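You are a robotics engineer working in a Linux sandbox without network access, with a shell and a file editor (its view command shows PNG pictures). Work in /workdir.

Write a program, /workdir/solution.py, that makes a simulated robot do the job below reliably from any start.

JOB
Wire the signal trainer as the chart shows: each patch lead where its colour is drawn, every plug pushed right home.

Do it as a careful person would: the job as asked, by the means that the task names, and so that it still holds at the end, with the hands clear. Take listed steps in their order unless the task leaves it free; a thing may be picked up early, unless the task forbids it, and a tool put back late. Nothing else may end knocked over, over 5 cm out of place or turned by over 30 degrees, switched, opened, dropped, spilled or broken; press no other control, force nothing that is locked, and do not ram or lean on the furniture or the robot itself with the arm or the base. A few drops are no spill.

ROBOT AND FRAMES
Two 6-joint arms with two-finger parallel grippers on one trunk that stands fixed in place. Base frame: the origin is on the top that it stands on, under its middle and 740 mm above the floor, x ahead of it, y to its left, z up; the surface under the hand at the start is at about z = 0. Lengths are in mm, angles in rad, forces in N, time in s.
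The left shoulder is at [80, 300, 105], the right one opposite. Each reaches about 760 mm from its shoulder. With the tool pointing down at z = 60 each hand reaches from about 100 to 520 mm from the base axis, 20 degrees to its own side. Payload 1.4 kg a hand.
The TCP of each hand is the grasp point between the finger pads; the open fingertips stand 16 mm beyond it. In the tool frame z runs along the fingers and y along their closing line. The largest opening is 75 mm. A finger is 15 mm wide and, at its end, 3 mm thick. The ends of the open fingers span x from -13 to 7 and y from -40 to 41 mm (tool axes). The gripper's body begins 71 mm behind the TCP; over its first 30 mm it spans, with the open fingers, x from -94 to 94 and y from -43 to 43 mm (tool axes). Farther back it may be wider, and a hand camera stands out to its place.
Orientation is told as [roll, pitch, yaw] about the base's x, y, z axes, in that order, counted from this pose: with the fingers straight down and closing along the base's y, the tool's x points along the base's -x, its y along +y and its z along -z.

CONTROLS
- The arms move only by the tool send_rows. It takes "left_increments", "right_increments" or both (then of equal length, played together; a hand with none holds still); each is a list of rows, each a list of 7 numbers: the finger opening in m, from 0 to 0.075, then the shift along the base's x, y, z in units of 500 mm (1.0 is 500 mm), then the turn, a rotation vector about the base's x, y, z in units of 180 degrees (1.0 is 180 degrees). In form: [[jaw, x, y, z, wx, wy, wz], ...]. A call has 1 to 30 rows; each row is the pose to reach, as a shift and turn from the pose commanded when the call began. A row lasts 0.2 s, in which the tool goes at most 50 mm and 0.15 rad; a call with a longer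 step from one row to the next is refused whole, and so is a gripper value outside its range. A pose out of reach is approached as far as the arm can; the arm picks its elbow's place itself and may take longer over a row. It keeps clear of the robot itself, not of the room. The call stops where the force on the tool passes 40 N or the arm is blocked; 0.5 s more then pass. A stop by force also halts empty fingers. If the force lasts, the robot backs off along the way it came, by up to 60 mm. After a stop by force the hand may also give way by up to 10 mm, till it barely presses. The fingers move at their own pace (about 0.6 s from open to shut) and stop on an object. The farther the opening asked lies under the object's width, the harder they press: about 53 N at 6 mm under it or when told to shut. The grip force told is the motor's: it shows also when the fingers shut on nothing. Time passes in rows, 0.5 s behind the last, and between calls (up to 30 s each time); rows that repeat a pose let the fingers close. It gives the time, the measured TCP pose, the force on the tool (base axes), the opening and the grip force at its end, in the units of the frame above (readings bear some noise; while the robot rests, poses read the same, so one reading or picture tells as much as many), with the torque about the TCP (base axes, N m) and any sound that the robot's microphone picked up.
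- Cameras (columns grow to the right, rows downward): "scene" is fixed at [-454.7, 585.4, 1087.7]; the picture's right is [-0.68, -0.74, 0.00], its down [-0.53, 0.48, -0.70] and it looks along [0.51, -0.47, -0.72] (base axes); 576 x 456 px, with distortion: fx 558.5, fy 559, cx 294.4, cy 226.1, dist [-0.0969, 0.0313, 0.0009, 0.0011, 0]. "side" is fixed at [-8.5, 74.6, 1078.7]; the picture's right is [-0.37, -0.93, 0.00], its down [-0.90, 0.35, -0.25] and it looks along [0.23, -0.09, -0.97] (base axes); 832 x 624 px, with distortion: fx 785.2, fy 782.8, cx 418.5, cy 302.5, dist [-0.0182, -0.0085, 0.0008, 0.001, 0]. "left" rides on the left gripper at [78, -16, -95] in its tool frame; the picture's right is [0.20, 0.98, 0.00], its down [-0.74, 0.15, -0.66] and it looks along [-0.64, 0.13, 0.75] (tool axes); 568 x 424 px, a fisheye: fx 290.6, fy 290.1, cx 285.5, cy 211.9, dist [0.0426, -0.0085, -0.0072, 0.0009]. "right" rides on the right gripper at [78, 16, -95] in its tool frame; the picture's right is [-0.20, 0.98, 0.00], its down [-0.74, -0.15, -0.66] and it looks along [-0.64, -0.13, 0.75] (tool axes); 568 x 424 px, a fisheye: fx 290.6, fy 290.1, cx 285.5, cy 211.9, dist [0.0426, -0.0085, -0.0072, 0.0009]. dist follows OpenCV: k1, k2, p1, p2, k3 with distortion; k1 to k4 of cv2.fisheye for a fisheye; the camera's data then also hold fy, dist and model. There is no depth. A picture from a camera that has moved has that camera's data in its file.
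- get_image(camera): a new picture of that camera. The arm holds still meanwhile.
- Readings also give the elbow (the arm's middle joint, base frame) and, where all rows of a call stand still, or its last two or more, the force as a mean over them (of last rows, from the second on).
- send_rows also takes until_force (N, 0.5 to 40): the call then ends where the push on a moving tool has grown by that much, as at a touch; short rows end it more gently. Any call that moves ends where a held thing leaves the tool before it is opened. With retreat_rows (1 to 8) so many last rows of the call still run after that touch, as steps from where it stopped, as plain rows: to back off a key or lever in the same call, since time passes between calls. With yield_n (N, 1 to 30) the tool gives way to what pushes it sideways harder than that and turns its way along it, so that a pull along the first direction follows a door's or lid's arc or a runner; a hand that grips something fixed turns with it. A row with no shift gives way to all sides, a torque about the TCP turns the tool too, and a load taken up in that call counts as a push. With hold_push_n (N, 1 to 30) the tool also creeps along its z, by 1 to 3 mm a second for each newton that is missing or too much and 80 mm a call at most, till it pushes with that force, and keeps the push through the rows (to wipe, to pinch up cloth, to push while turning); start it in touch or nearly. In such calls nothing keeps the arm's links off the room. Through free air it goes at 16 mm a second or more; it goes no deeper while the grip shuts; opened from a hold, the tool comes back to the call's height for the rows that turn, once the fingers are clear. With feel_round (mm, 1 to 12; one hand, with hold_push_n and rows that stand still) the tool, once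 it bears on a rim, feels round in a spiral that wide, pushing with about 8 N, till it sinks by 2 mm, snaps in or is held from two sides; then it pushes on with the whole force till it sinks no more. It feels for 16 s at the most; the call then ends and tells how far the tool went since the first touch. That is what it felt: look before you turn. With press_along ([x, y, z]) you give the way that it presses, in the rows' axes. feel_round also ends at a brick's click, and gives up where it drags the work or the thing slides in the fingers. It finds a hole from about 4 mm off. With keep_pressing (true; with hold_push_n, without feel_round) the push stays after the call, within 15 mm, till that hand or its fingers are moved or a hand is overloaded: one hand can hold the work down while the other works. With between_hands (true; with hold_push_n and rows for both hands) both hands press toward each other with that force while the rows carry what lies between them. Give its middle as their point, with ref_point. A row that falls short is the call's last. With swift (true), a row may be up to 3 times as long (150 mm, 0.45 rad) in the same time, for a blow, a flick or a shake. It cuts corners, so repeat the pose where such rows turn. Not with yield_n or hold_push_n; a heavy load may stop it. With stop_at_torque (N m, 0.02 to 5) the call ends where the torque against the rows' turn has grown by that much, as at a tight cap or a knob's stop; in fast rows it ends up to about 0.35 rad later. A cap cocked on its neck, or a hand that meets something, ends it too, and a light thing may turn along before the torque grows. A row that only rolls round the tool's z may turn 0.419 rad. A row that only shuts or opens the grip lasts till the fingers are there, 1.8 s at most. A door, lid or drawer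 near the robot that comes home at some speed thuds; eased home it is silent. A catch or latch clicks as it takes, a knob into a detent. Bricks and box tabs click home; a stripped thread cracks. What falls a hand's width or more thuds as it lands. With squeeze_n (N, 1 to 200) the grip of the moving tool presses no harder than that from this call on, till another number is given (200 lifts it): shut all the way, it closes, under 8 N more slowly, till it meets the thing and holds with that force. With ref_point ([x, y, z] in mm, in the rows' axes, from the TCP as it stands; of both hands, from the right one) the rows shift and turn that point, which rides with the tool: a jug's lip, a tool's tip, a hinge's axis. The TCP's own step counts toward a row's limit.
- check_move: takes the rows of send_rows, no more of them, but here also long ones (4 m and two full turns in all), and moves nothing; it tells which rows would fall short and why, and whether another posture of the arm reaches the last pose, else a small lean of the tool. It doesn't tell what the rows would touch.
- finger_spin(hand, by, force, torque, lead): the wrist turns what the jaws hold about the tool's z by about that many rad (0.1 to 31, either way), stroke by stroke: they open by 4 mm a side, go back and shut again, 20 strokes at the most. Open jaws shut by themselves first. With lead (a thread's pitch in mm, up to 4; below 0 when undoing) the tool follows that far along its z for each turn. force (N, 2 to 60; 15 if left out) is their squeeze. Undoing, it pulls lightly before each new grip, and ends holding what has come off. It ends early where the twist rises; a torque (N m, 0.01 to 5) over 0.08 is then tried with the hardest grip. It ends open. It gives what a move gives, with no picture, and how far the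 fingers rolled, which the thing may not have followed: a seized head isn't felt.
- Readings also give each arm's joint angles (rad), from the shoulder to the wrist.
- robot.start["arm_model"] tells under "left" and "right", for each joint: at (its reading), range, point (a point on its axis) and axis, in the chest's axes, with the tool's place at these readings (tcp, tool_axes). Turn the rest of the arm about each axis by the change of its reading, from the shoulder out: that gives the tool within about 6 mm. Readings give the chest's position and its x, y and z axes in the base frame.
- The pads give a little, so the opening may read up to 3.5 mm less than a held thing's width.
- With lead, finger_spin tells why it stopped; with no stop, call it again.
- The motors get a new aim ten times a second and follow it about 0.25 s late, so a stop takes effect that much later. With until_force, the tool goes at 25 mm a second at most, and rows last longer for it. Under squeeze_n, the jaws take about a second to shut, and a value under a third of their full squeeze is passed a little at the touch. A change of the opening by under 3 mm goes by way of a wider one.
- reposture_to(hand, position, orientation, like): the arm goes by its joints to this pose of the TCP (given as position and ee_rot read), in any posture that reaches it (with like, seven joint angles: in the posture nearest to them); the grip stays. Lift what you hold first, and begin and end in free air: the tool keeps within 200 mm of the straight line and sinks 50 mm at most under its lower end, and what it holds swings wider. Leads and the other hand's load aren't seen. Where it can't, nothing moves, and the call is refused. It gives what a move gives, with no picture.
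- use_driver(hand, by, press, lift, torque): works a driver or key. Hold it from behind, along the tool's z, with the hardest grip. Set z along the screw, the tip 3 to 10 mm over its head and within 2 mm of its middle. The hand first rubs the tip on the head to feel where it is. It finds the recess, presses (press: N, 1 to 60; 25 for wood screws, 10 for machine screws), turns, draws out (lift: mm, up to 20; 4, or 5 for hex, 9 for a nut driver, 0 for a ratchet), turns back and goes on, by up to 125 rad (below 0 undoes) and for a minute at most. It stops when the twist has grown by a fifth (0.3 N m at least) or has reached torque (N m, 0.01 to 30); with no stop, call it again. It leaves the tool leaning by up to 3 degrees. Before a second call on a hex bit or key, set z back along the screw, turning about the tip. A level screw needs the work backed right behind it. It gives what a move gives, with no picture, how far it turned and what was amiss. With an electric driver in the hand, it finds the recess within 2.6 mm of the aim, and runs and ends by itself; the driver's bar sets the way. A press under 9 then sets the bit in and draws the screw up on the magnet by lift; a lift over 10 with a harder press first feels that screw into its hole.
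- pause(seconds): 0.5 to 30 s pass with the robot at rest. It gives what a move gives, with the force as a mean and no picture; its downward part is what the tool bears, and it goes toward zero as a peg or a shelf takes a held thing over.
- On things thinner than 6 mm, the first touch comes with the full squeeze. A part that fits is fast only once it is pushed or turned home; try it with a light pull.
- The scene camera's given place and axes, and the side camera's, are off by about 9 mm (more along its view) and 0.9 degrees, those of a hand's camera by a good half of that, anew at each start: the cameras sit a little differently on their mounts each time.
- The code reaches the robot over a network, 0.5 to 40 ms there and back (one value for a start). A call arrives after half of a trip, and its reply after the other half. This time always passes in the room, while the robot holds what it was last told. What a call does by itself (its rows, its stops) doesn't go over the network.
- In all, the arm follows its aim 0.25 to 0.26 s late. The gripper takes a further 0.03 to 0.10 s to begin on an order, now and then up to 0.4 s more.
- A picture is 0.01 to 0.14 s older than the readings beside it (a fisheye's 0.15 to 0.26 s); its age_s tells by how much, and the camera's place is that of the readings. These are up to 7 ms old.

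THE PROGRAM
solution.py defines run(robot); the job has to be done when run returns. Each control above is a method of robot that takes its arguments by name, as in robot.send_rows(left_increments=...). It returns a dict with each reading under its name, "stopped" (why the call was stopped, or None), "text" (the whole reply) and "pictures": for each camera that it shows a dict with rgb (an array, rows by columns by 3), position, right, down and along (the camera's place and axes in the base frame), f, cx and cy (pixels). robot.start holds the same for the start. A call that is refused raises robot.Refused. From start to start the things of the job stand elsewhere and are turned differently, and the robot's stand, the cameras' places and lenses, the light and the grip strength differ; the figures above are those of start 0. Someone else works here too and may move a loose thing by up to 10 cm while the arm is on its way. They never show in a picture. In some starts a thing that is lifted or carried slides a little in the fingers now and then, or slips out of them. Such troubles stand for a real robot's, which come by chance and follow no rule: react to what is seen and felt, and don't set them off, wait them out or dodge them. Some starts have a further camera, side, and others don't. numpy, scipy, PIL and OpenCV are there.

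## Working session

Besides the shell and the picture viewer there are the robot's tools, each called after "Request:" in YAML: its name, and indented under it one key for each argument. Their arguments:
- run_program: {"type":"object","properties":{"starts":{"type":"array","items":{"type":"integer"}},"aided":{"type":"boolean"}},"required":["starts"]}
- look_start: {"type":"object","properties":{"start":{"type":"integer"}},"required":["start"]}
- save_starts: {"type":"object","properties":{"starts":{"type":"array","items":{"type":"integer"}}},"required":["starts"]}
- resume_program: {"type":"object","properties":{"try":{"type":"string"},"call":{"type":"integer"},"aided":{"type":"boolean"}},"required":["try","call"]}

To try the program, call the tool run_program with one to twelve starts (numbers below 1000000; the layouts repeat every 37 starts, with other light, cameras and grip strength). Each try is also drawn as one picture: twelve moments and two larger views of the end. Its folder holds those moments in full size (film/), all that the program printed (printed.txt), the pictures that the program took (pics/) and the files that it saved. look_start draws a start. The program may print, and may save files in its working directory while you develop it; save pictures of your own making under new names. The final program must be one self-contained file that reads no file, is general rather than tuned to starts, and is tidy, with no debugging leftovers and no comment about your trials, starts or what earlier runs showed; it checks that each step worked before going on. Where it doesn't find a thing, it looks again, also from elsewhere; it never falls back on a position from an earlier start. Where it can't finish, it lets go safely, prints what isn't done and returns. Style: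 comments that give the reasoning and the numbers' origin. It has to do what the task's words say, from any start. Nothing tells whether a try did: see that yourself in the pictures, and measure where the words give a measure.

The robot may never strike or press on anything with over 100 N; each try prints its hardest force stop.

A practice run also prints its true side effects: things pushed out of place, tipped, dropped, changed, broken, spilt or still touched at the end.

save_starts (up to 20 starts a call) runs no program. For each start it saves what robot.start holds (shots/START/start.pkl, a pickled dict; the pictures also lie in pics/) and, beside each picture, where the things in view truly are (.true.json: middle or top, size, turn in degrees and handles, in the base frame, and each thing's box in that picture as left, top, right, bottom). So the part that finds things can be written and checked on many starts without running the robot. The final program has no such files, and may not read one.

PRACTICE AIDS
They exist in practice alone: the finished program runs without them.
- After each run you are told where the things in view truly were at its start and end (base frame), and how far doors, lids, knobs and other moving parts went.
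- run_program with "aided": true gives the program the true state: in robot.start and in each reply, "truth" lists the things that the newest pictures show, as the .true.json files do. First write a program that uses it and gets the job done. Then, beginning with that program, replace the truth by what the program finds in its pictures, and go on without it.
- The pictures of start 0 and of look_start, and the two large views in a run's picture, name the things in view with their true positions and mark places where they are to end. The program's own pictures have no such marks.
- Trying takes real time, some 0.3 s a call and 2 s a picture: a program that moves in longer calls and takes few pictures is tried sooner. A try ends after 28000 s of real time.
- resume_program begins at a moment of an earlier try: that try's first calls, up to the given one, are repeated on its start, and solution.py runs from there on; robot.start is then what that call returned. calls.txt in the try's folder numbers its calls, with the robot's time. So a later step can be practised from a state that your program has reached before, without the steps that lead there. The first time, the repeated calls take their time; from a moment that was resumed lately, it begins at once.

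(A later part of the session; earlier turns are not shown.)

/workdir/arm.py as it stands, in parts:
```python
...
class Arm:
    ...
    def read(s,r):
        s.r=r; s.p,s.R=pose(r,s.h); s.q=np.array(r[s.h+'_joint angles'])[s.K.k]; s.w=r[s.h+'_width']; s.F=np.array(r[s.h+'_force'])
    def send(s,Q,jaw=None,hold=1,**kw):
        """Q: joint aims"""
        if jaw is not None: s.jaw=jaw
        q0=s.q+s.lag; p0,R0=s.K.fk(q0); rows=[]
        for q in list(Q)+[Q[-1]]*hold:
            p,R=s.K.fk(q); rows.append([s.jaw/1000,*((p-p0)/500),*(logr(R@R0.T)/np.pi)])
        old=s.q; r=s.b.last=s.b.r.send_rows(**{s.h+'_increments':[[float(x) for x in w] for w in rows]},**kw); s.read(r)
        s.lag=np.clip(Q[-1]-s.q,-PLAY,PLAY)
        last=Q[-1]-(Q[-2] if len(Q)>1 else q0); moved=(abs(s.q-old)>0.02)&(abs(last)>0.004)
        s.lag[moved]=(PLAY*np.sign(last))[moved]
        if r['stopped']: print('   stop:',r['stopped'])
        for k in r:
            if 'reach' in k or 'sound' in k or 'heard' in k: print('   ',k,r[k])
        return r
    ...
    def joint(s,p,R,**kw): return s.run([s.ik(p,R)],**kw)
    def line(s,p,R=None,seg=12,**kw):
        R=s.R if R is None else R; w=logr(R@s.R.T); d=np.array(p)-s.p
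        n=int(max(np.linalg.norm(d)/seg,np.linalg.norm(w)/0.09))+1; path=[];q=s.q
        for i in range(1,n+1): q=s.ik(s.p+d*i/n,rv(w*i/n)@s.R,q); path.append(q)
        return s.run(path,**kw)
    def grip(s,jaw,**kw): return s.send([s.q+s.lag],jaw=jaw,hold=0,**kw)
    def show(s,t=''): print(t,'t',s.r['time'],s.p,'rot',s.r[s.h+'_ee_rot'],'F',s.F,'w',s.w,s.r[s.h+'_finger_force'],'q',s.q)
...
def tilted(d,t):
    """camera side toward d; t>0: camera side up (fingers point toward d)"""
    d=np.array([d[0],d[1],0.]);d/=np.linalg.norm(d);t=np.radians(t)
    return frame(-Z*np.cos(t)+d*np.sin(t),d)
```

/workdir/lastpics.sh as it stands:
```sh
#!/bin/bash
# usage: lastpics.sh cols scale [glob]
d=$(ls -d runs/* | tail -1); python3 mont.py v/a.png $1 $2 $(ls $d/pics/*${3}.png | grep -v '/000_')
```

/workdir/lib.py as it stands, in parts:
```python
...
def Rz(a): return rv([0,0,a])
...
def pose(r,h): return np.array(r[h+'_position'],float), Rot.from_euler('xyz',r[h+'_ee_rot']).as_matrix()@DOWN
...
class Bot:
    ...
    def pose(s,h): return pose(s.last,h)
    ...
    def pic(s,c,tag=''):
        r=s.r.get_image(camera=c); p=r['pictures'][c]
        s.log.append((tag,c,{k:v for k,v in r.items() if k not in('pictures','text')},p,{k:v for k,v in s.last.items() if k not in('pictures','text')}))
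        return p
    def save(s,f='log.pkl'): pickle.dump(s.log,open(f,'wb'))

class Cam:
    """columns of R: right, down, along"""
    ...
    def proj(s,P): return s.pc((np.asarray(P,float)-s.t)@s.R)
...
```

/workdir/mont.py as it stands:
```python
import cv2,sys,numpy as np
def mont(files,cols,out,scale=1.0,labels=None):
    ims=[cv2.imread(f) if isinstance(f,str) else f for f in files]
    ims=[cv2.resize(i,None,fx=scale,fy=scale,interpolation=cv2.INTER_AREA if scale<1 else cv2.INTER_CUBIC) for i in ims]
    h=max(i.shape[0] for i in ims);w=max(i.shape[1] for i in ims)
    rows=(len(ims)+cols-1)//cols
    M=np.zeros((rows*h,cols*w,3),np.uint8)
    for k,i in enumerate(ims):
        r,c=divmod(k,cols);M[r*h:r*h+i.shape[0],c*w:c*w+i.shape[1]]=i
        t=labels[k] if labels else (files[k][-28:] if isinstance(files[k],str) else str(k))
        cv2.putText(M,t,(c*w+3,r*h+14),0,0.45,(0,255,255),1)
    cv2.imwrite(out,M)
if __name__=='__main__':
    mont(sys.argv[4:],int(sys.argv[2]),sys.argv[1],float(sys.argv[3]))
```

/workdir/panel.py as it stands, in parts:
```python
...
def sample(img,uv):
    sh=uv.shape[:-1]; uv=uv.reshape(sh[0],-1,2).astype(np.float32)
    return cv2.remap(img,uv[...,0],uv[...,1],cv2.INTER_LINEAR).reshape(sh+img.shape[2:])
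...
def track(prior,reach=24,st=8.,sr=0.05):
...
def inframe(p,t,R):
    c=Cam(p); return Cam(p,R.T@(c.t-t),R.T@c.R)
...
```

View /workdir/v/a.png

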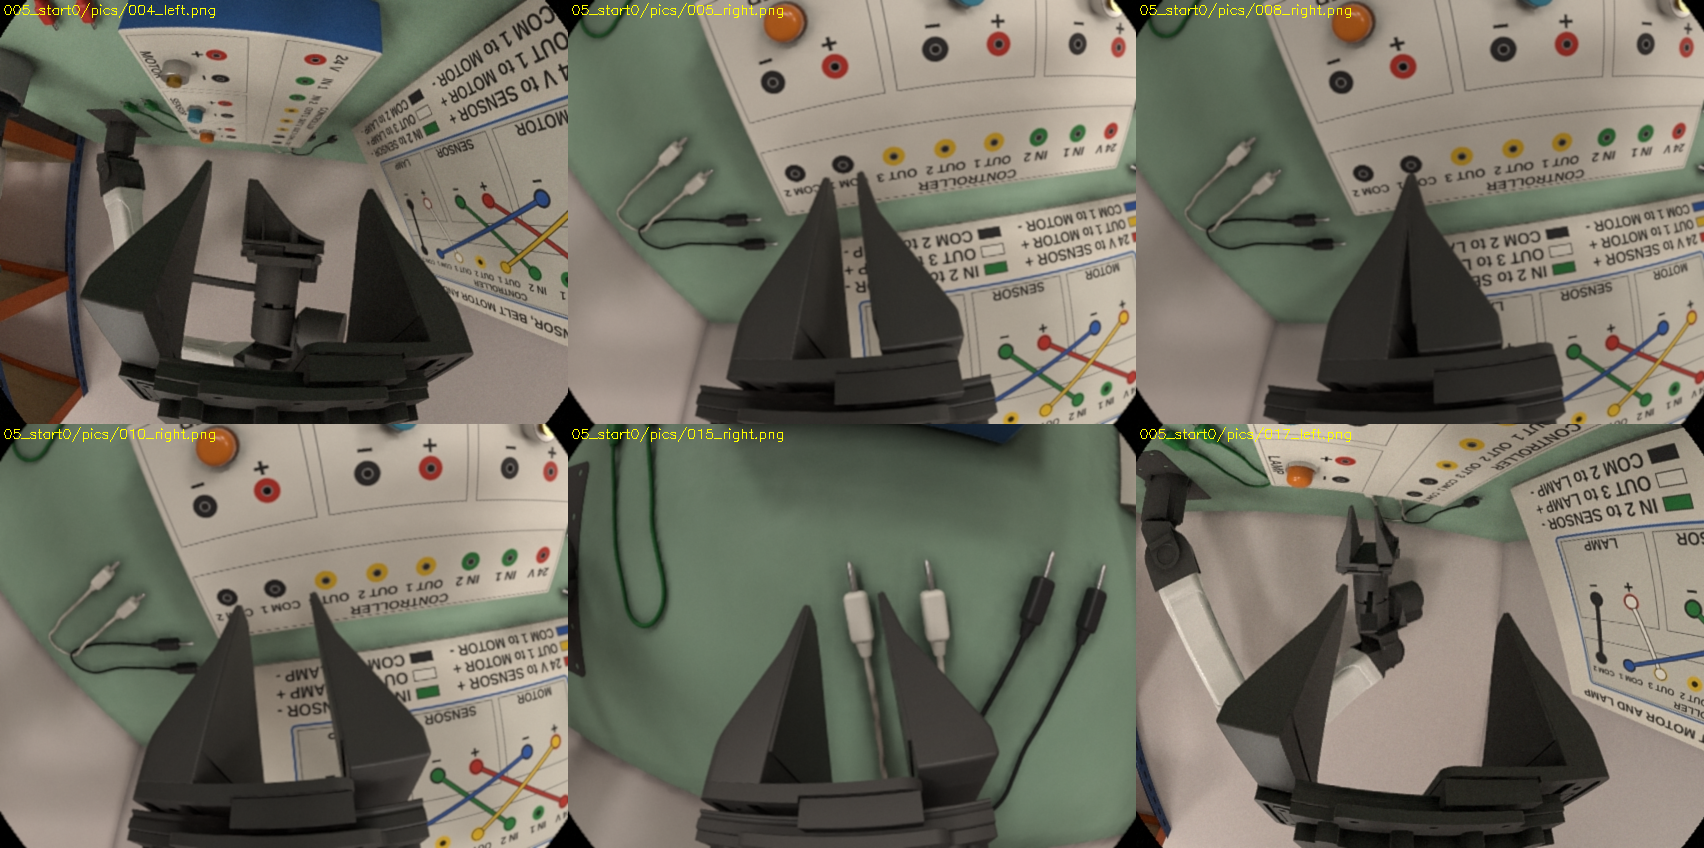

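```bash
cd /workdir; cat > t2.py <<'E'
from panel import *
L=pickle.load(open('runs/005_start0/log.pkl','rb'))
t=np.array([364.,-47.5,50]);R=Rz(np.radians(1.9))
cl,o=track(inframe(L[0][3],t,R)); print(len(o)); pr=inframe(L[1][3],t,R); cr,o=track(pr); print(len(o))
p,Rt=pose(L[1][4],'right'); p=R.T@(p-t); Rt=R.T@Rt; D=cr.R@pr.R.T; p=D@(p-pr.t)+cr.t; Rt=D@Rt
X,Zz=np.meshgrid(np.arange(-150,110,.25),np.arange(-200,30,.25)); P=np.stack([X,0*X+8,Zz],-1)@Rt.T+p
im=sample(cl.rgb,cl.proj(P)); im=(255*(im/255.)**.5).astype(np.uint8).copy()
for x in range(-150,110,10): cv2.line(im,((x+150)*4,0),((x+150)*4,919),(255,0,0) if x==0 else (200,200,0),1) if x%50==0 or abs(x)<25 else 0
for z in range(-200,30,10): cv2.line(im,(0,(z+200)*4),(1039,(z+200)*4),(255,0,0) if z==0 else (200,200,0),1) if z%50==0 or abs(z)<25 else 0
cv2.imwrite('v/b.png',im[...,::-1])
E
python3 t2.py
cat > solution.py <<'E'
import os,sys
sys.path.insert(0,'/workdir')
from arm import *
def plugs(b):
    r=b.r.get_image(camera='scene')
    for t in r['truth']:
        if 'white' in t['name']: print('     ',{k:v for k,v in t.items() if k not in('box','name')})
def run(robot):
    b=Bot(robot); A=Arm(b,'right'); L=Arm(b,'left')
    d=np.array([-.33,.94,0]); c=np.array([339,-294,6])-3*d+[4,1.5,0]
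    R=tilted(d,30)
    A.joint(c+[0,0,110],R,jaw=30); A.line(c+[0,0,35],R); A.line(c+[0,0,35],R); A.show(); b.pic('right')
    A.line(c+[0,0,0],R,until_force=6,step=4); A.show('touch'); b.pic('right')
    A.line(A.p+[0,0,2]); A.show(); A.grip(0,squeeze_n=15); A.show('grip'); b.pic('right')
    A.line(A.p+[0,0,50]); A.show(); b.pic('right'); plugs(b)
    R2=tilted(d,-40); A.line([300,-280,60],R2); A.show(); b.pic('right'); plugs(b)
    A.line([300,-280,20],R2,until_force=6,step=4); A.show('touch'); b.pic('right'); plugs(b)
    p=A.p.copy()
    for k in range(1,5):
        A.line(p+d*7*k-[0,0,4],R2,step=4); A.show('drag'); b.pic('right'); plugs(b)
    A.line(A.p+[0,0,40],tilted(d,-15)); A.show(); b.pic('right'); plugs(b); b.pic('side')
    b.save()
E
```

```text
6
14
```

View /workdir/v/b.png

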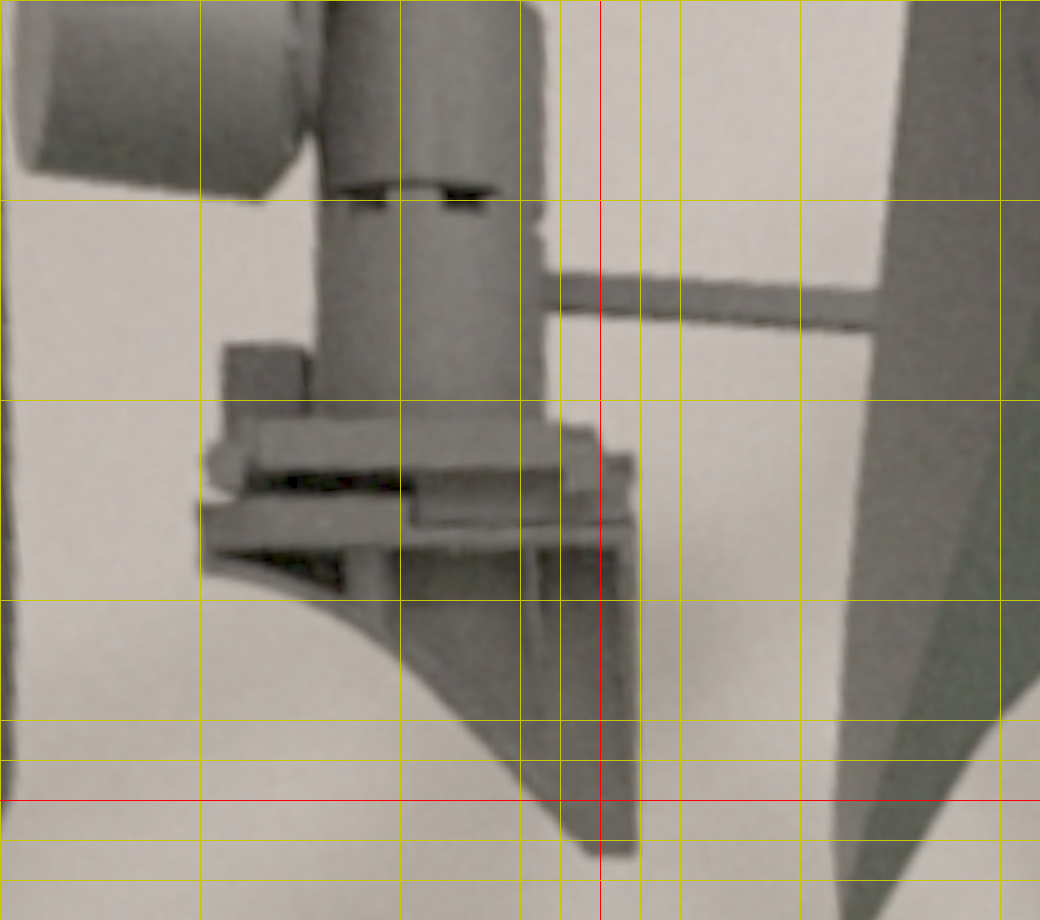

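Request:
run_program:
  starts: [0]
  aided: true

```text
start 0: the program ran to its end; ended at 28 s after 34 calls; force stops 0; side effects: white patch a is still touched; picture: runs/006_start0/film.png
truly, at the start (base frame, mm): red patch lead middle [176.0, 173.0, 3.0]; red banana plug middle [140.0, 76.0, 6.0], turned -105.0 degrees; red banana plug middle [179.0, 69.0, 6.0], turned -107.0 degrees; green patch lead middle [174.0, -263.0, 3.0]; green banana plug middle [128.0, -171.0, 6.0], turned -65.0 degrees; green banana plug middle [166.0, -160.0, 6.0], turned -74.0 degrees; yellow patch lead middle [316.0, 271.0, 3.0]; yellow banana plug middle [323.0, 168.0, 6.0], turned -59.0 degrees; yellow banana plug middle [362.0, 178.0, 6.0], turned -78.0 degrees; white patch lead middle [393.0, -386.0, 4.0]; white banana plug middle [339.0, -294.0, 6.0], turned -90.0 degrees; white banana plug middle [378.0, -286.0, 6.0], turned 125.0 degrees; blue patch lead middle [456.0, 305.0, 3.0]; blue banana plug middle [407.0, 214.0, 6.0], turned -110.0 degrees; blue banana plug middle [445.0, 202.0, 6.0], turned -102.0 degrees; black patch lead middle [447.0, -365.0, 4.0]
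truly, at the end (base frame, mm): red patch lead middle [176.0, 173.0, 3.0]; red banana plug middle [140.0, 76.0, 6.0], turned -105.0 degrees; red banana plug middle [179.0, 69.0, 6.0], turned -107.0 degrees; green patch lead middle [174.0, -263.0, 3.0]; green banana plug middle [128.0, -171.0, 6.0], turned -65.0 degrees; green banana plug middle [166.0, -160.0, 6.0], turned -74.0 degrees; yellow patch lead middle [316.0, 271.0, 3.0]; yellow banana plug middle [323.0, 168.0, 6.0], turned -59.0 degrees; yellow banana plug middle [362.0, 178.0, 6.0], turned -78.0 degrees; white patch lead middle [337.0, -348.0, 33.0]; white banana plug middle [288.0, -258.0, 58.0], turned 110.0 degrees; white banana plug middle [394.0, -259.0, 7.0], turned -4.0 degrees; blue patch lead middle [456.0, 305.0, 3.0]; blue banana plug middle [407.0, 214.0, 6.0], turned -110.0 degrees; blue banana plug middle [445.0, 202.0, 6.0], turned -102.0 degrees; black patch lead middle [397.0, -353.0, 4.0]
0, 38.0], 'corners': [[310.0, -301.0, 68.0], [343.0, -424.0, 36.0], [363.0, -415.0, 11.0], [393.0, -289.0, 6.0]], 'top_z': 86.0}
      {'centre': [309.0, -293.0, 45.0], 'size': [12.0, 12.0, 51.0], 'yaw': 109.0, 'tilt': 20, 'foot_top_z': [18.0, 71.0]}
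      {'centre': [391.0, -265.0, 6.0], 'size': [12.0, 12.0, 51.0], 'yaw': 3.0, 'tilt': 90, 'foot_top_z': [0.0, 12.0]}
drag t 22.6 [ 300.1 -277.1   52.6] rot [0.012, -0.728, -1.255] F [  1.1 -11.9  13.4] w 11.4 15.8 q [ 0.42 -0.06  2.23  1.05  2.29  1.7 ]
      {'centre': [352.0, -363.0, 39.0], 'corners': [[310.0, -300.0, 70.0], [342.0, -423.0, 36.0], [363.0, -415.0, 11.0], [393.0, -289.0, 6.0]], 'top_z': 88.0}
      {'centre': [308.0, -292.0, 46.0], 'size': [12.0, 12.0, 51.0], 'yaw': 109.0, 'tilt': 19, 'foot_top_z': [20.0, 73.0]}
      {'centre': [391.0, -265.0, 6.0], 'size': [12.0, 12.0, 51.0], 'yaw': 3.0, 'tilt': 90, 'foot_top_z': [0.0, 12.0]}
drag t 24.6 [ 298.2 -255.3   41.6] rot [0.033, -0.702, -1.262] F [ 2.8 -0.1  2.4] w 11.4 16.5 q [ 0.49 -0.02  2.23  1.04  2.27  1.78]
      {'centre': [343.0, -349.0, 33.0], 'corners': [[323.0, -407.0, 32.0], [347.0, -405.0, 9.0], [392.0, -285.0, 6.0], [308.0, -276.0, 54.0]], 'top_z': 72.0}
      {'centre': [307.0, -267.0, 31.0], 'size': [12.0, 12.0, 51.0], 'yaw': 110.0, 'tilt': 21, 'foot_top_z': [5.0, 58.0]}
      {'centre': [393.0, -260.0, 6.0], 'size': [12.0, 12.0, 51.0], 'yaw': -2.0, 'tilt': 90, 'foot_top_z': [0.0, 12.0]}
drag t 26.4 [ 286.5 -253.    37.2] rot [-0.039, -0.674, -1.183] F [ 1.1 -0.9 -3.1] w 11.4 15.8 q [ 0.5  -0.02  2.24  1.06  2.23  1.75]
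      {'centre': [339.0, -348.0, 30.0], 'corners': [[319.0, -405.0, 27.0], [344.0, -403.0, 5.0], [391.0, -284.0, 7.0], [299.0, -275.0, 51.0]], 'top_z': 68.0}
      {'centre': [296.0, -266.0, 28.0], 'size': [12.0, 12.0, 51.0], 'yaw': 111.0, 'tilt': 22, 'foot_top_z': [2.0, 54.0]}
      {'centre': [393.0, -259.0, 7.0], 'size': [12.0, 12.0, 51.0], 'yaw': -3.0, 'tilt': 90, 'foot_top_z': [0.0, 14.0]}
 t 28.1 [ 283.5 -249.    74.7] rot [-0.008, -0.241, -1.232] F [-1.5  1.2 -4.5] w 11.4 16.2 q [ 0.21 -0.15  2.14  1.13  1.81  1.44]
      {'centre': [337.0, -348.0, 33.0], 'corners': [[316.0, -404.0, 26.0], [345.0, -398.0, 3.0], [392.0, -283.0, 7.0], [294.0, -275.0, 75.0]], 'top_z': 85.0}
      {'centre': [288.0, -258.0, 58.0], 'size': [12.0, 12.0, 51.0], 'yaw': 110.0, 'tilt': 47, 'foot_top_z': [36.0, 80.0]}
      {'centre': [394.0, -259.0, 7.0], 'size': [12.0, 12.0, 51.0], 'yaw': -4.0, 'tilt': 90, 'foot_top_z': [0.0, 14.0]}
```

```bash
cd /workdir; grep -v centre runs/006_start0/printed.txt; ./lastpics.sh 4 0.8 'right'
```

```text
 t 6.4 [ 344.  -295.7   40.3] rot [0.007, 0.522, -1.232] F [-5.7  3.8  0.8] w 30.0 0.0 q [-0.33  0.46  1.79  1.22  1.16  0.84]
   stop: stopped in row 10 (right hand): the force on the tool changed by as much as was asked; the commanded pose now lies on the row's line, as far along as the tool got
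touch t 9.0 [ 344.9 -295.5   22.9] rot [0.014, 0.522, -1.225] F [-0.7 -0.5  0. ] w 30.0 0.1 q [-0.33  0.5   1.82  1.16  1.16  0.83]
 t 9.9 [ 346.4 -296.3   27.6] rot [0.012, 0.522, -1.225] F [-0.7  0.1 -3.7] w 30.0 0.1 q [-0.33  0.49  1.8   1.18  1.16  0.83]
grip t 11.9 [ 346.9 -296.1   30.3] rot [0.019, 0.517, -1.22] F [ 1.1 -1.  -0.9] w 11.4 16.1 q [-0.33  0.48  1.8   1.18  1.16  0.83]
 t 13.6 [ 350.  -296.8   82.5] rot [0.039, 0.504, -1.211] F [-0.9  0.  -3.4] w 11.4 16.2 q [-0.33  0.41  1.69  1.35  1.16  0.83]
 t 17.2 [ 301.9 -280.8   62.1] rot [0.014, -0.684, -1.232] F [ 1.1 -1.3  1.6] w 11.4 15.8 q [ 0.38 -0.1   2.22  1.04  2.25  1.61]
   stop: stopped in row 8 (right hand): the force on the tool changed by as much as was asked; the commanded pose now lies on the row's line, as far along as the tool got
touch t 19.3 [ 301.4 -281.7   48. ] rot [0.016, -0.691, -1.239] F [-0.9 -2.6  2.4] w 11.4 15.3 q [ 0.38 -0.09  2.26  0.98  2.26  1.62]
drag t 20.7 [ 300.4 -278.1   51.7] rot [0.002, -0.715, -1.244] F [-3.5 -7.5  2.3] w 11.4 15.9 q [ 0.41 -0.06  2.23  1.04  2.29  1.68]
drag t 22.6 [ 300.1 -277.1   52.6] rot [0.012, -0.728, -1.255] F [  1.1 -11.9  13.4] w 11.4 15.8 q [ 0.42 -0.06  2.23  1.05  2.29  1.7 ]
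drag t 24.6 [ 298.2 -255.3   41.6] rot [0.033, -0.702, -1.262] F [ 2.8 -0.1  2.4] w 11.4 16.5 q [ 0.49 -0.02  2.23  1.04  2.27  1.78]
drag t 26.4 [ 286.5 -253.    37.2] rot [-0.039, -0.674, -1.183] F [ 1.1 -0.9 -3.1] w 11.4 15.8 q [ 0.5  -0.02  2.24  1.06  2.23  1.75]
 t 28.1 [ 283.5 -249.    74.7] rot [-0.008, -0.241, -1.232] F [-1.5  1.2 -4.5] w 11.4 16.2 q [ 0.21 -0.15  2.14  1.13  1.81  1.44]
```

View /workdir/v/a.png

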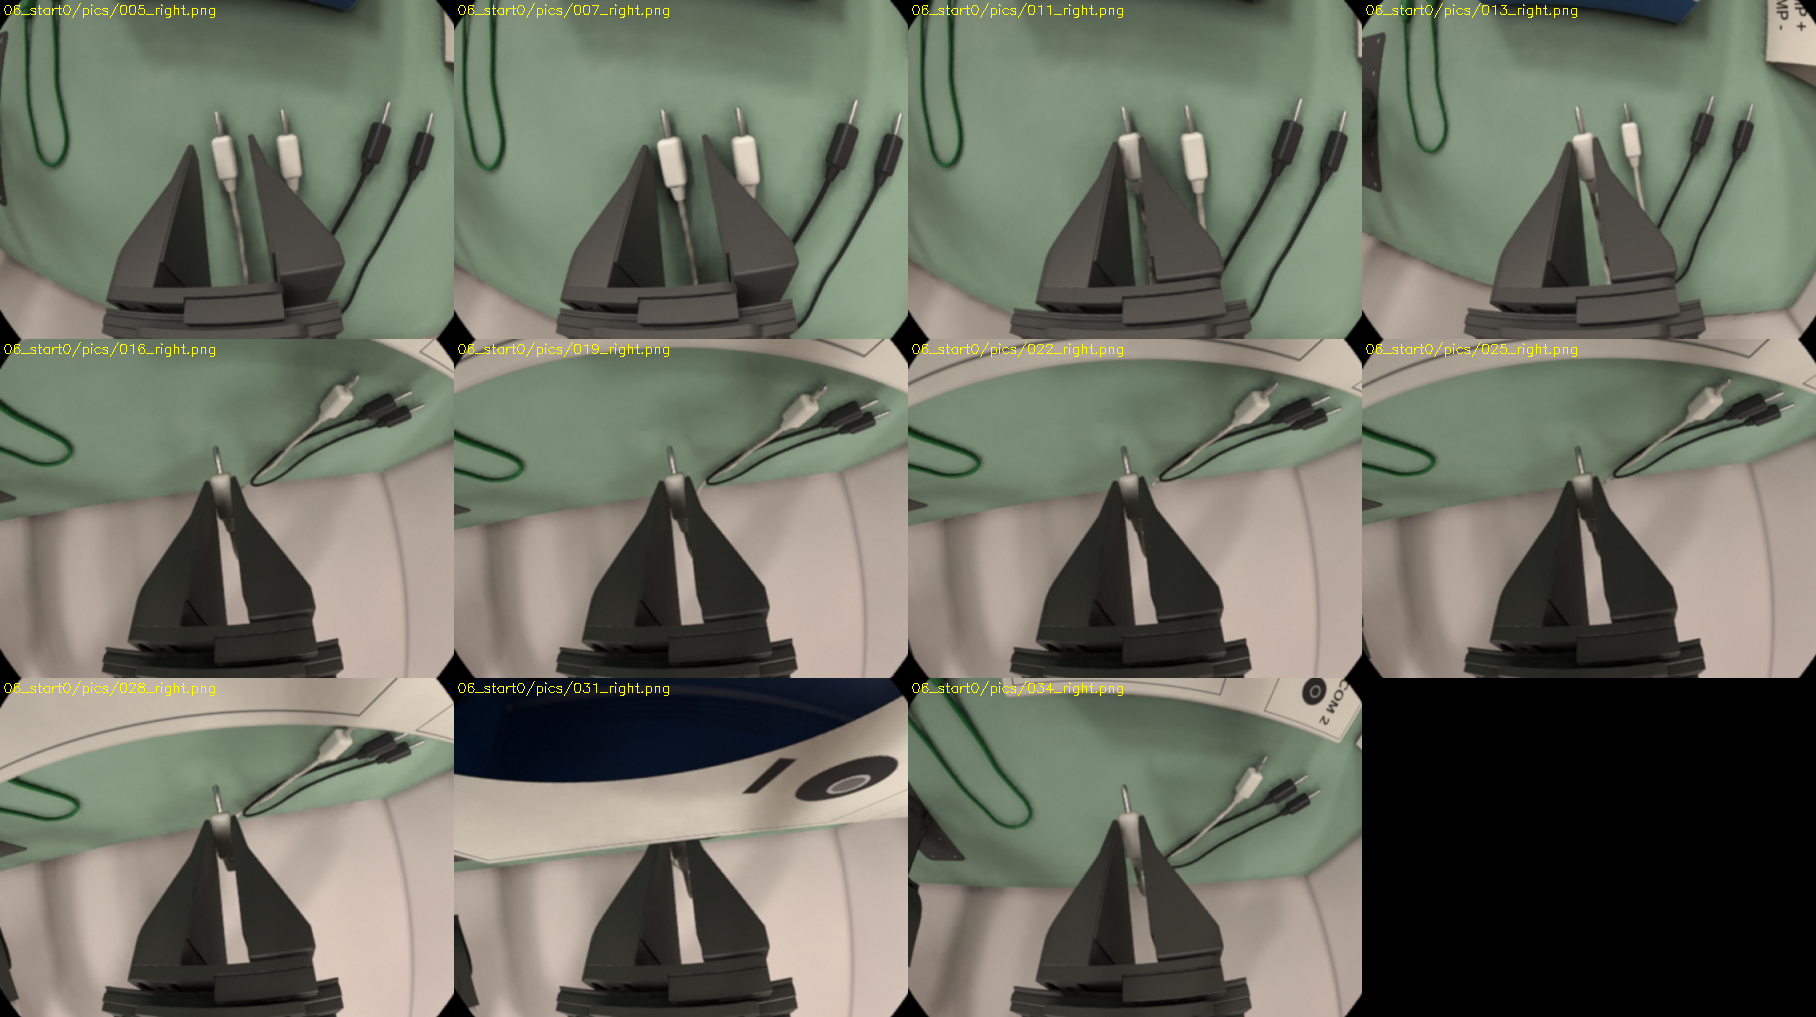

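```bash
cd /workdir; grep -v corners runs/006_start0/printed.txt | cut -c1-150 | head -20; cat > t3.py <<'E'
from panel import *
L=pickle.load(open('runs/006_start0/log.pkl','rb'))
for l in L[:4]:
    c=Cam(l[3]); p,R=pose(l[4],'right'); print('cam in tool',R.T@(c.t-p),(R.T@c.R).T.ravel(), 'z',p[2], c.t)
    print(c.proj([[339,-294,6],[378,-286,6]]), c.proj(p+R@[0,0,0]), c.proj(p+R@[7,6,16]),c.proj(p+R@[7,-6,16]))
from mont import mont
mont([l[3]['rgb'][100:260,200:380,::-1] for l in L[:5]]+[L[-2][3]['rgb'][100:260,200:380,::-1]],3,'v/a.png',3.5)
E
python3 t3.py
```

```text
 t 6.4 [ 344.  -295.7   40.3] rot [0.007, 0.522, -1.232] F [-5.7  3.8  0.8] w 30.0 0.0 q [-0.33  0.46  1.79  1.22  1.16  0.84]
   stop: stopped in row 10 (right hand): the force on the tool changed by as much as was asked; the commanded pose now lies on the row's line, as far 
touch t 9.0 [ 344.9 -295.5   22.9] rot [0.014, 0.522, -1.225] F [-0.7 -0.5  0. ] w 30.0 0.1 q [-0.33  0.5   1.82  1.16  1.16  0.83]
 t 9.9 [ 346.4 -296.3   27.6] rot [0.012, 0.522, -1.225] F [-0.7  0.1 -3.7] w 30.0 0.1 q [-0.33  0.49  1.8   1.18  1.16  0.83]
grip t 11.9 [ 346.9 -296.1   30.3] rot [0.019, 0.517, -1.22] F [ 1.1 -1.  -0.9] w 11.4 16.1 q [-0.33  0.48  1.8   1.18  1.16  0.83]
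 t 13.6 [ 350.  -296.8   82.5] rot [0.039, 0.504, -1.211] F [-0.9  0.  -3.4] w 11.4 16.2 q [-0.33  0.41  1.69  1.35  1.16  0.83]
      {'centre': [347.0, -294.0, 59.0], 'size': [12.0, 12.0, 51.0], 'yaw': 156.0, 'tilt': 89, 'foot_top_z': [52.0, 65.0]}
      {'centre': [378.0, -286.0, 6.0], 'size': [12.0, 12.0, 51.0], 'yaw': 57.0, 'tilt': 90, 'foot_top_z': [0.0, 12.0]}
 t 17.2 [ 301.9 -280.8   62.1] rot [0.014, -0.684, -1.232] F [ 1.1 -1.3  1.6] w 11.4 15.8 q [ 0.38 -0.1   2.22  1.04  2.25  1.61]
      {'centre': [310.0, -295.0, 54.0], 'size': [12.0, 12.0, 51.0], 'yaw': 111.0, 'tilt': 22, 'foot_top_z': [28.0, 81.0]}
      {'centre': [391.0, -265.0, 6.0], 'size': [12.0, 12.0, 51.0], 'yaw': 5.0, 'tilt': 90, 'foot_top_z': [0.0, 12.0]}
   stop: stopped in row 8 (right hand): the force on the tool changed by as much as was asked; the commanded pose now lies on the row's line, as far a
touch t 19.3 [ 301.4 -281.7   48. ] rot [0.016, -0.691, -1.239] F [-0.9 -2.6  2.4] w 11.4 15.3 q [ 0.38 -0.09  2.26  0.98  2.26  1.62]
      {'centre': [310.0, -296.0, 40.0], 'size': [12.0, 12.0, 51.0], 'yaw': 110.0, 'tilt': 22, 'foot_top_z': [14.0, 67.0]}
      {'centre': [391.0, -265.0, 6.0], 'size': [12.0, 12.0, 51.0], 'yaw': 4.0, 'tilt': 90, 'foot_top_z': [0.0, 12.0]}
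drag t 20.7 [ 300.4 -278.1   51.7] rot [0.002, -0.715, -1.244] F [-3.5 -7.5  2.3] w 11.4 15.9 q [ 0.41 -0.06  2.23  1.04  2.29  1.68]
      {'centre': [309.0, -293.0, 45.0], 'size': [12.0, 12.0, 51.0], 'yaw': 109.0, 'tilt': 20, 'foot_top_z': [18.0, 71.0]}
      {'centre': [391.0, -265.0, 6.0], 'size': [12.0, 12.0, 51.0], 'yaw': 3.0, 'tilt': 90, 'foot_top_z': [0.0, 12.0]}
drag t 22.6 [ 300.1 -277.1   52.6] rot [0.012, -0.728, -1.255] F [  1.1 -11.9  13.4] w 11.4 15.8 q [ 0.42 -0.06  2.23  1.05  2.29  1.7 ]
      {'centre': [308.0, -292.0, 46.0], 'size': [12.0, 12.0, 51.0], 'yaw': 109.0, 'tilt': 19, 'foot_top_z': [20.0, 73.0]}
cam in tool [ 77.75  14.95 -96.03] [-0.2   0.98 -0.   -0.74 -0.16 -0.66 -0.64 -0.13  0.75] z 40.3 [ 351.  -272.6  162.4]
[[284.83 188.55]
 [358.12 186.42]] [287.98 204.06] [297.54 168.06] [271.85 172.58]
cam in tool [ 77.43  14.55 -95.78] [-0.2   0.98 -0.   -0.74 -0.15 -0.66 -0.64 -0.13  0.75] z 22.9 [ 350.8 -272.9  144.7]
[[280.03 192.27]
 [362.39 190.2 ]] [288.82 203.34] [298.4  167.25] [272.62 171.77]
cam in tool [ 77.39  14.42 -95.62] [-0.2   0.98 -0.   -0.74 -0.16 -0.66 -0.64 -0.13  0.75] z 30.3 [ 351.9 -273.1  151.9]
[[277.77 188.7 ]
 [356.23 186.66]] [289.01 203.77] [298.52 167.61] [272.71 172.17]
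cam in tool [ 77.63  14.69 -95.9 ] [-0.2   0.98 -0.   -0.74 -0.15 -0.66 -0.64 -0.13  0.75] z 82.5 [ 352.7 -272.9  204.4]
[[279.42 176.46]
 [337.53 174.71]] [288.61 203.79] [298.18 167.74] [272.44 172.25]
```

View /workdir/v/a.png

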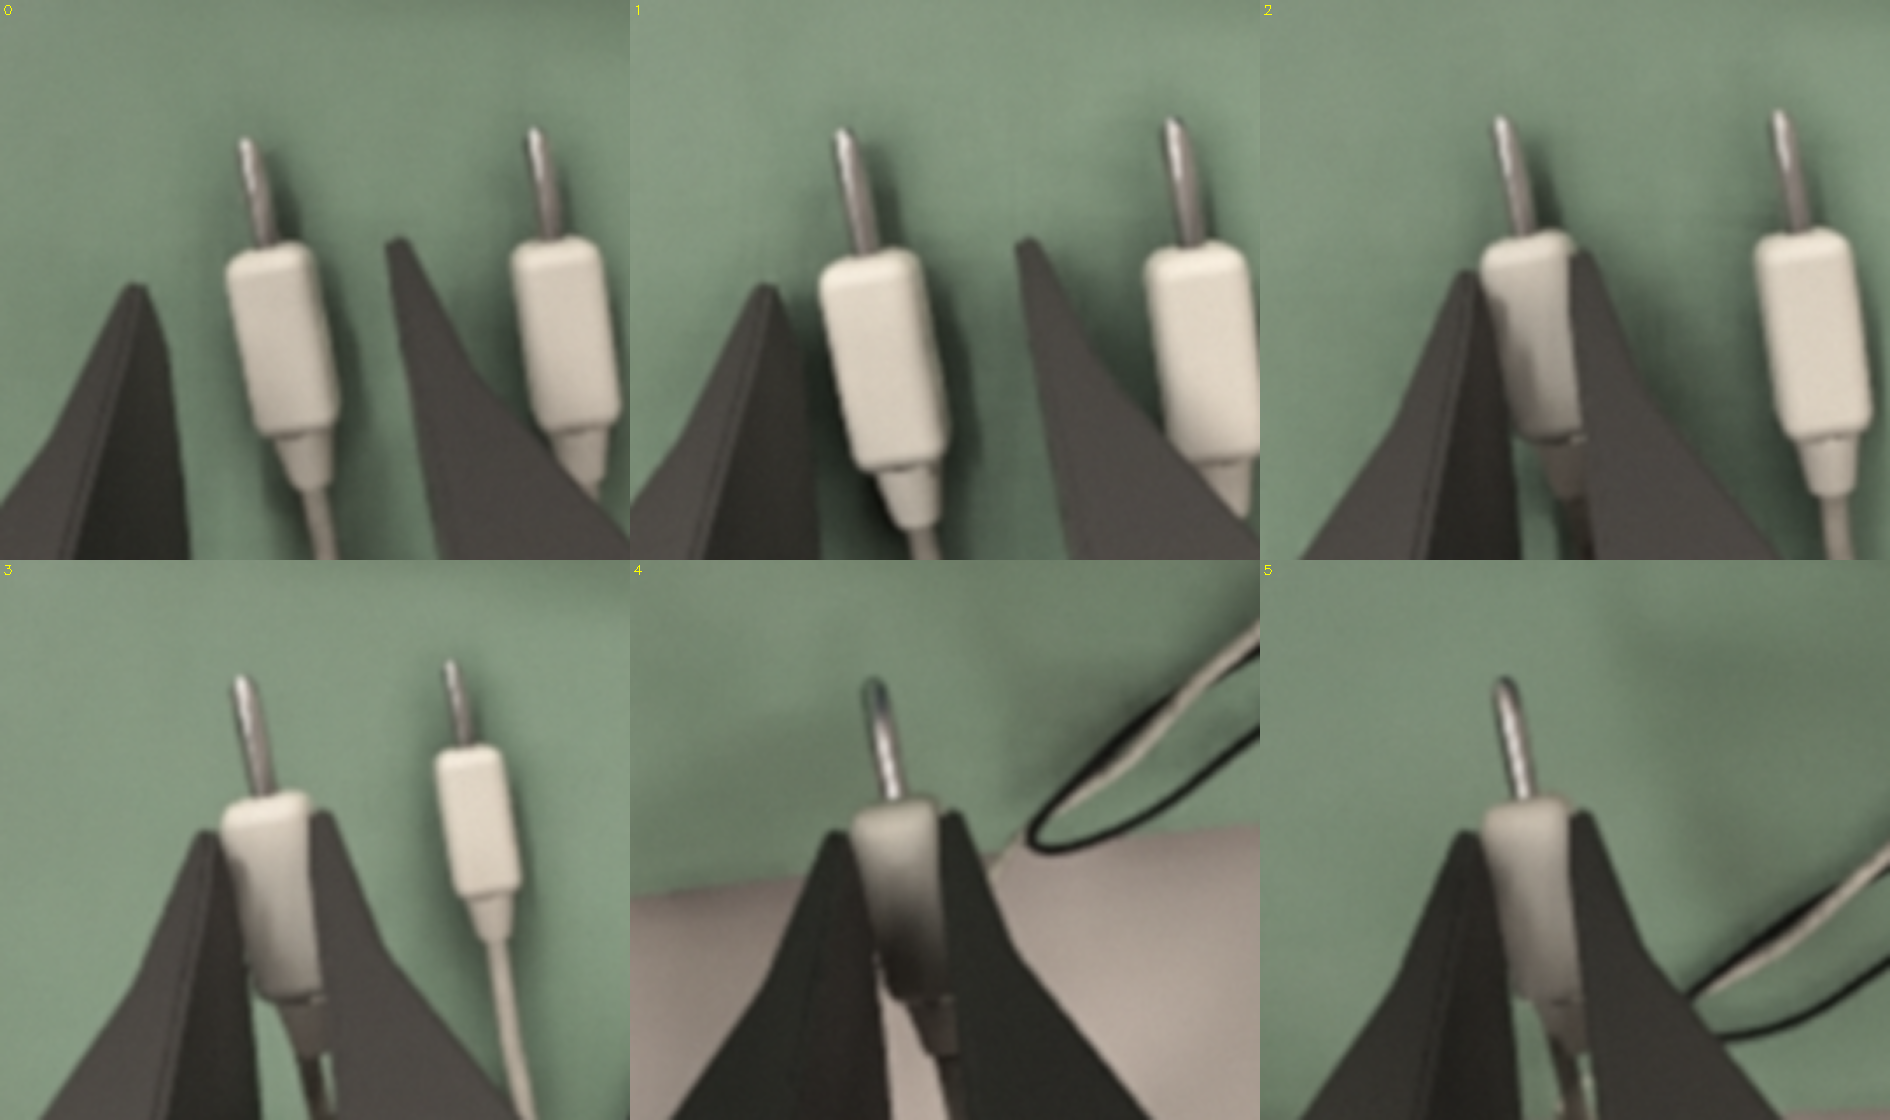

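```bash
cd /workdir; python3 - <<'E'
s=open('arm.py').read()
s=s.replace("if r['stopped']: print('   stop:',r['stopped'])","if r['stopped']: print('   stop:',r['stopped'][:90]); s.lag[:]=0")
open('arm.py','w').write(s)
E
cat > solution.py <<'E'
import os,sys
sys.path.insert(0,'/workdir')
from arm import *
def plugs(b,A,tag):
    r=b.r.get_image(camera='right')
    t=min((t for t in r['truth'] if 'plug' in t['name']),key=lambda t:np.linalg.norm(A.p-t['centre']))
    print(tag,A.p,'tooltilt',round(np.degrees(np.arccos(-A.R[2,2]))),'F',A.F,'w',A.w,t['centre'],t['tilt'],t['foot_top_z'],'inhand',A.R.T@(t['centre']-A.p))
def run(robot):
    b=Bot(robot); A=Arm(b,'right'); L=Arm(b,'left')
    d=np.array([-.33,.94,0]); c=np.array([339,-294,6])+2*d+[4,1.5,0]
    R=tilted(d,30)
    A.joint(c+[0,0,110],R,jaw=30); A.line(c+[0,0,35],R); A.line(c+[0,0,35],R)
    A.line(c+[0,0,0],R,until_force=8,step=4); A.show('touch')
    A.grip(0,squeeze_n=12); A.show('grip')
    A.line(A.p+[0,0,50]); plugs(b,A,'lift')
    d=np.array([-.9,.43,0])
    R2=tilted(d,-42); A.line([320,-300,60],R2); plugs(b,A,'over')
    A.line([320,-300,15],R2,until_force=6,step=4); plugs(b,A,'touch')
    p=A.p.copy()
    for k in range(0,6):
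        A.line(p+d*6*k-[0,0,3],R2,step=4);plugs(b,A,'drag')
    A.line(A.p+[0,0,40],tilted(d,-15)); plugs(b,A,'up'); b.pic('side')
    b.save()
E
```

```text
(no output)
```

Request:
run_program:
  starts: [0]
  aided: true

```text
start 0: the program ran to its end; ended at 31 s after 26 calls; force stops 0; side effects: white patch a is still touched; picture: runs/007_start0/film.png
truly, at the start (base frame, mm): red patch lead middle [176.0, 173.0, 3.0]; red banana plug middle [140.0, 76.0, 6.0], turned -105.0 degrees; red banana plug middle [179.0, 69.0, 6.0], turned -107.0 degrees; green patch lead middle [174.0, -263.0, 3.0]; green banana plug middle [128.0, -171.0, 6.0], turned -65.0 degrees; green banana plug middle [166.0, -160.0, 6.0], turned -74.0 degrees; yellow patch lead middle [316.0, 271.0, 3.0]; yellow banana plug middle [323.0, 168.0, 6.0], turned -59.0 degrees; yellow banana plug middle [362.0, 178.0, 6.0], turned -78.0 degrees; white patch lead middle [393.0, -386.0, 4.0]; white banana plug middle [339.0, -294.0, 6.0], turned -90.0 degrees; white banana plug middle [378.0, -286.0, 6.0], turned 125.0 degrees; blue patch lead middle [456.0, 305.0, 3.0]; blue banana plug middle [407.0, 214.0, 6.0], turned -110.0 degrees; blue banana plug middle [445.0, 202.0, 6.0], turned -102.0 degrees; black patch lead middle [447.0, -365.0, 4.0]
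truly, at the end (base frame, mm): red patch lead middle [176.0, 173.0, 3.0]; red banana plug middle [140.0, 76.0, 6.0], turned -105.0 degrees; red banana plug middle [179.0, 69.0, 6.0], turned -107.0 degrees; green patch lead middle [174.0, -263.0, 3.0]; green banana plug middle [128.0, -171.0, 6.0], turned -65.0 degrees; green banana plug middle [166.0, -160.0, 6.0], turned -74.0 degrees; yellow patch lead middle [316.0, 271.0, 3.0]; yellow banana plug middle [323.0, 168.0, 6.0], turned -59.0 degrees; yellow banana plug middle [362.0, 178.0, 6.0], turned -78.0 degrees; white patch lead middle [365.0, -365.0, 23.0]; white banana plug middle [282.0, -299.0, 39.0], turned 149.0 degrees; white banana plug middle [380.0, -269.0, 6.0], turned 35.0 degrees; blue patch lead middle [456.0, 305.0, 3.0]; blue banana plug middle [407.0, 214.0, 6.0], turned -110.0 degrees; blue banana plug middle [445.0, 202.0, 6.0], turned -102.0 degrees; black patch lead middle [426.0, -362.0, 3.0]
   stop: stopped in row 11 (right hand): the force on the tool changed by as much as was asked; the
touch t 9.2 [ 342.2 -290.    22.9] rot [0.005, 0.534, -1.241] F [-4.1  2.5  0.3] w 30.0 0.1 q [-0.32  0.49  1.84  1.15  1.15  0.85]
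grip t 11.1 [ 344.1 -290.2   23.1] rot [0.004, 0.536, -1.241] F [-5.3  1.8 -0.5] w 11.7 17.0 q [-0.32  0.5   1.83  1.16  1.15  0.85]
lift [ 347.  -291.    68.6] tooltilt 32 F [-0.6 -0.3 -4.3] w 11.7 [345.0, -294.0, 51.0] 91 [45.0, 58.0] inhand [-11.09  -2.59  13.89]
over [ 318.4 -298.7   63.1] tooltilt 42 F [ 5.  -0.3  2.7] w 11.4 [327.0, -305.0, 64.0] 19 [38.0, 90.0] inhand [-8.35 -2.06  6.36]
   stop: stopped in row 16 (right hand): the force on the tool changed by as much as was asked; the
touch [ 320.2 -301.9   23. ] tooltilt 43 F [ 0.5 -0.4 -1.2] w 11.4 [329.0, -307.0, 24.0] 18 [-2.0, 50.0] inhand [-8.13 -0.9   6.12]
drag [ 320.1 -302.6   22.5] tooltilt 42 F [-2.5  3.7  6. ] w 11.4 [329.0, -307.0, 24.0] 19 [-2.0, 50.0] inhand [-8.36 -0.09  5.55]
drag [ 318.3 -300.3   23.1] tooltilt 43 F [ 5.8 -2.9  0.9] w 11.4 [328.0, -307.0, 24.0] 18 [-2.0, 50.0] inhand [-9.19 -1.77  7.22]
drag [ 312.9 -296.2   22.8] tooltilt 43 F [ 6.3 -2.3  1.7] w 11.4 [322.0, -302.0, 24.0] 18 [-2.0, 50.0] inhand [-8.7  -1.23  6.38]
drag [ 307.9 -294.6   22.8] tooltilt 43 F [ 5.8 -1.4  1.2] w 11.4 [318.0, -300.0, 24.0] 18 [-2.0, 51.0] inhand [-9.13 -0.48  7.  ]
drag [ 302.1 -292.2   22.9] tooltilt 43 F [ 5.5 -1.7  2.5] w 11.4 [312.0, -298.0, 24.0] 18 [-2.0, 50.0] inhand [-9.11 -0.84  7.01]
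drag [ 297.3 -289.6   22.3] tooltilt 43 F [ 5.9 -2.1  4. ] w 11.4 [308.0, -296.0, 24.0] 18 [-2.0, 50.0] inhand [-10.24  -1.03   7.24]
up [ 274.4 -294.2   46.2] tooltilt 10 F [-5.9  2.  -2.4] w 11.4 [282.0, -299.0, 39.0] 51 [17.0, 60.0] inhand [-7.48 -1.03  8.69]
```

```bash
cd /workdir; ./lastpics.sh 4 0.8 'right'
```

```text
(no output)
```

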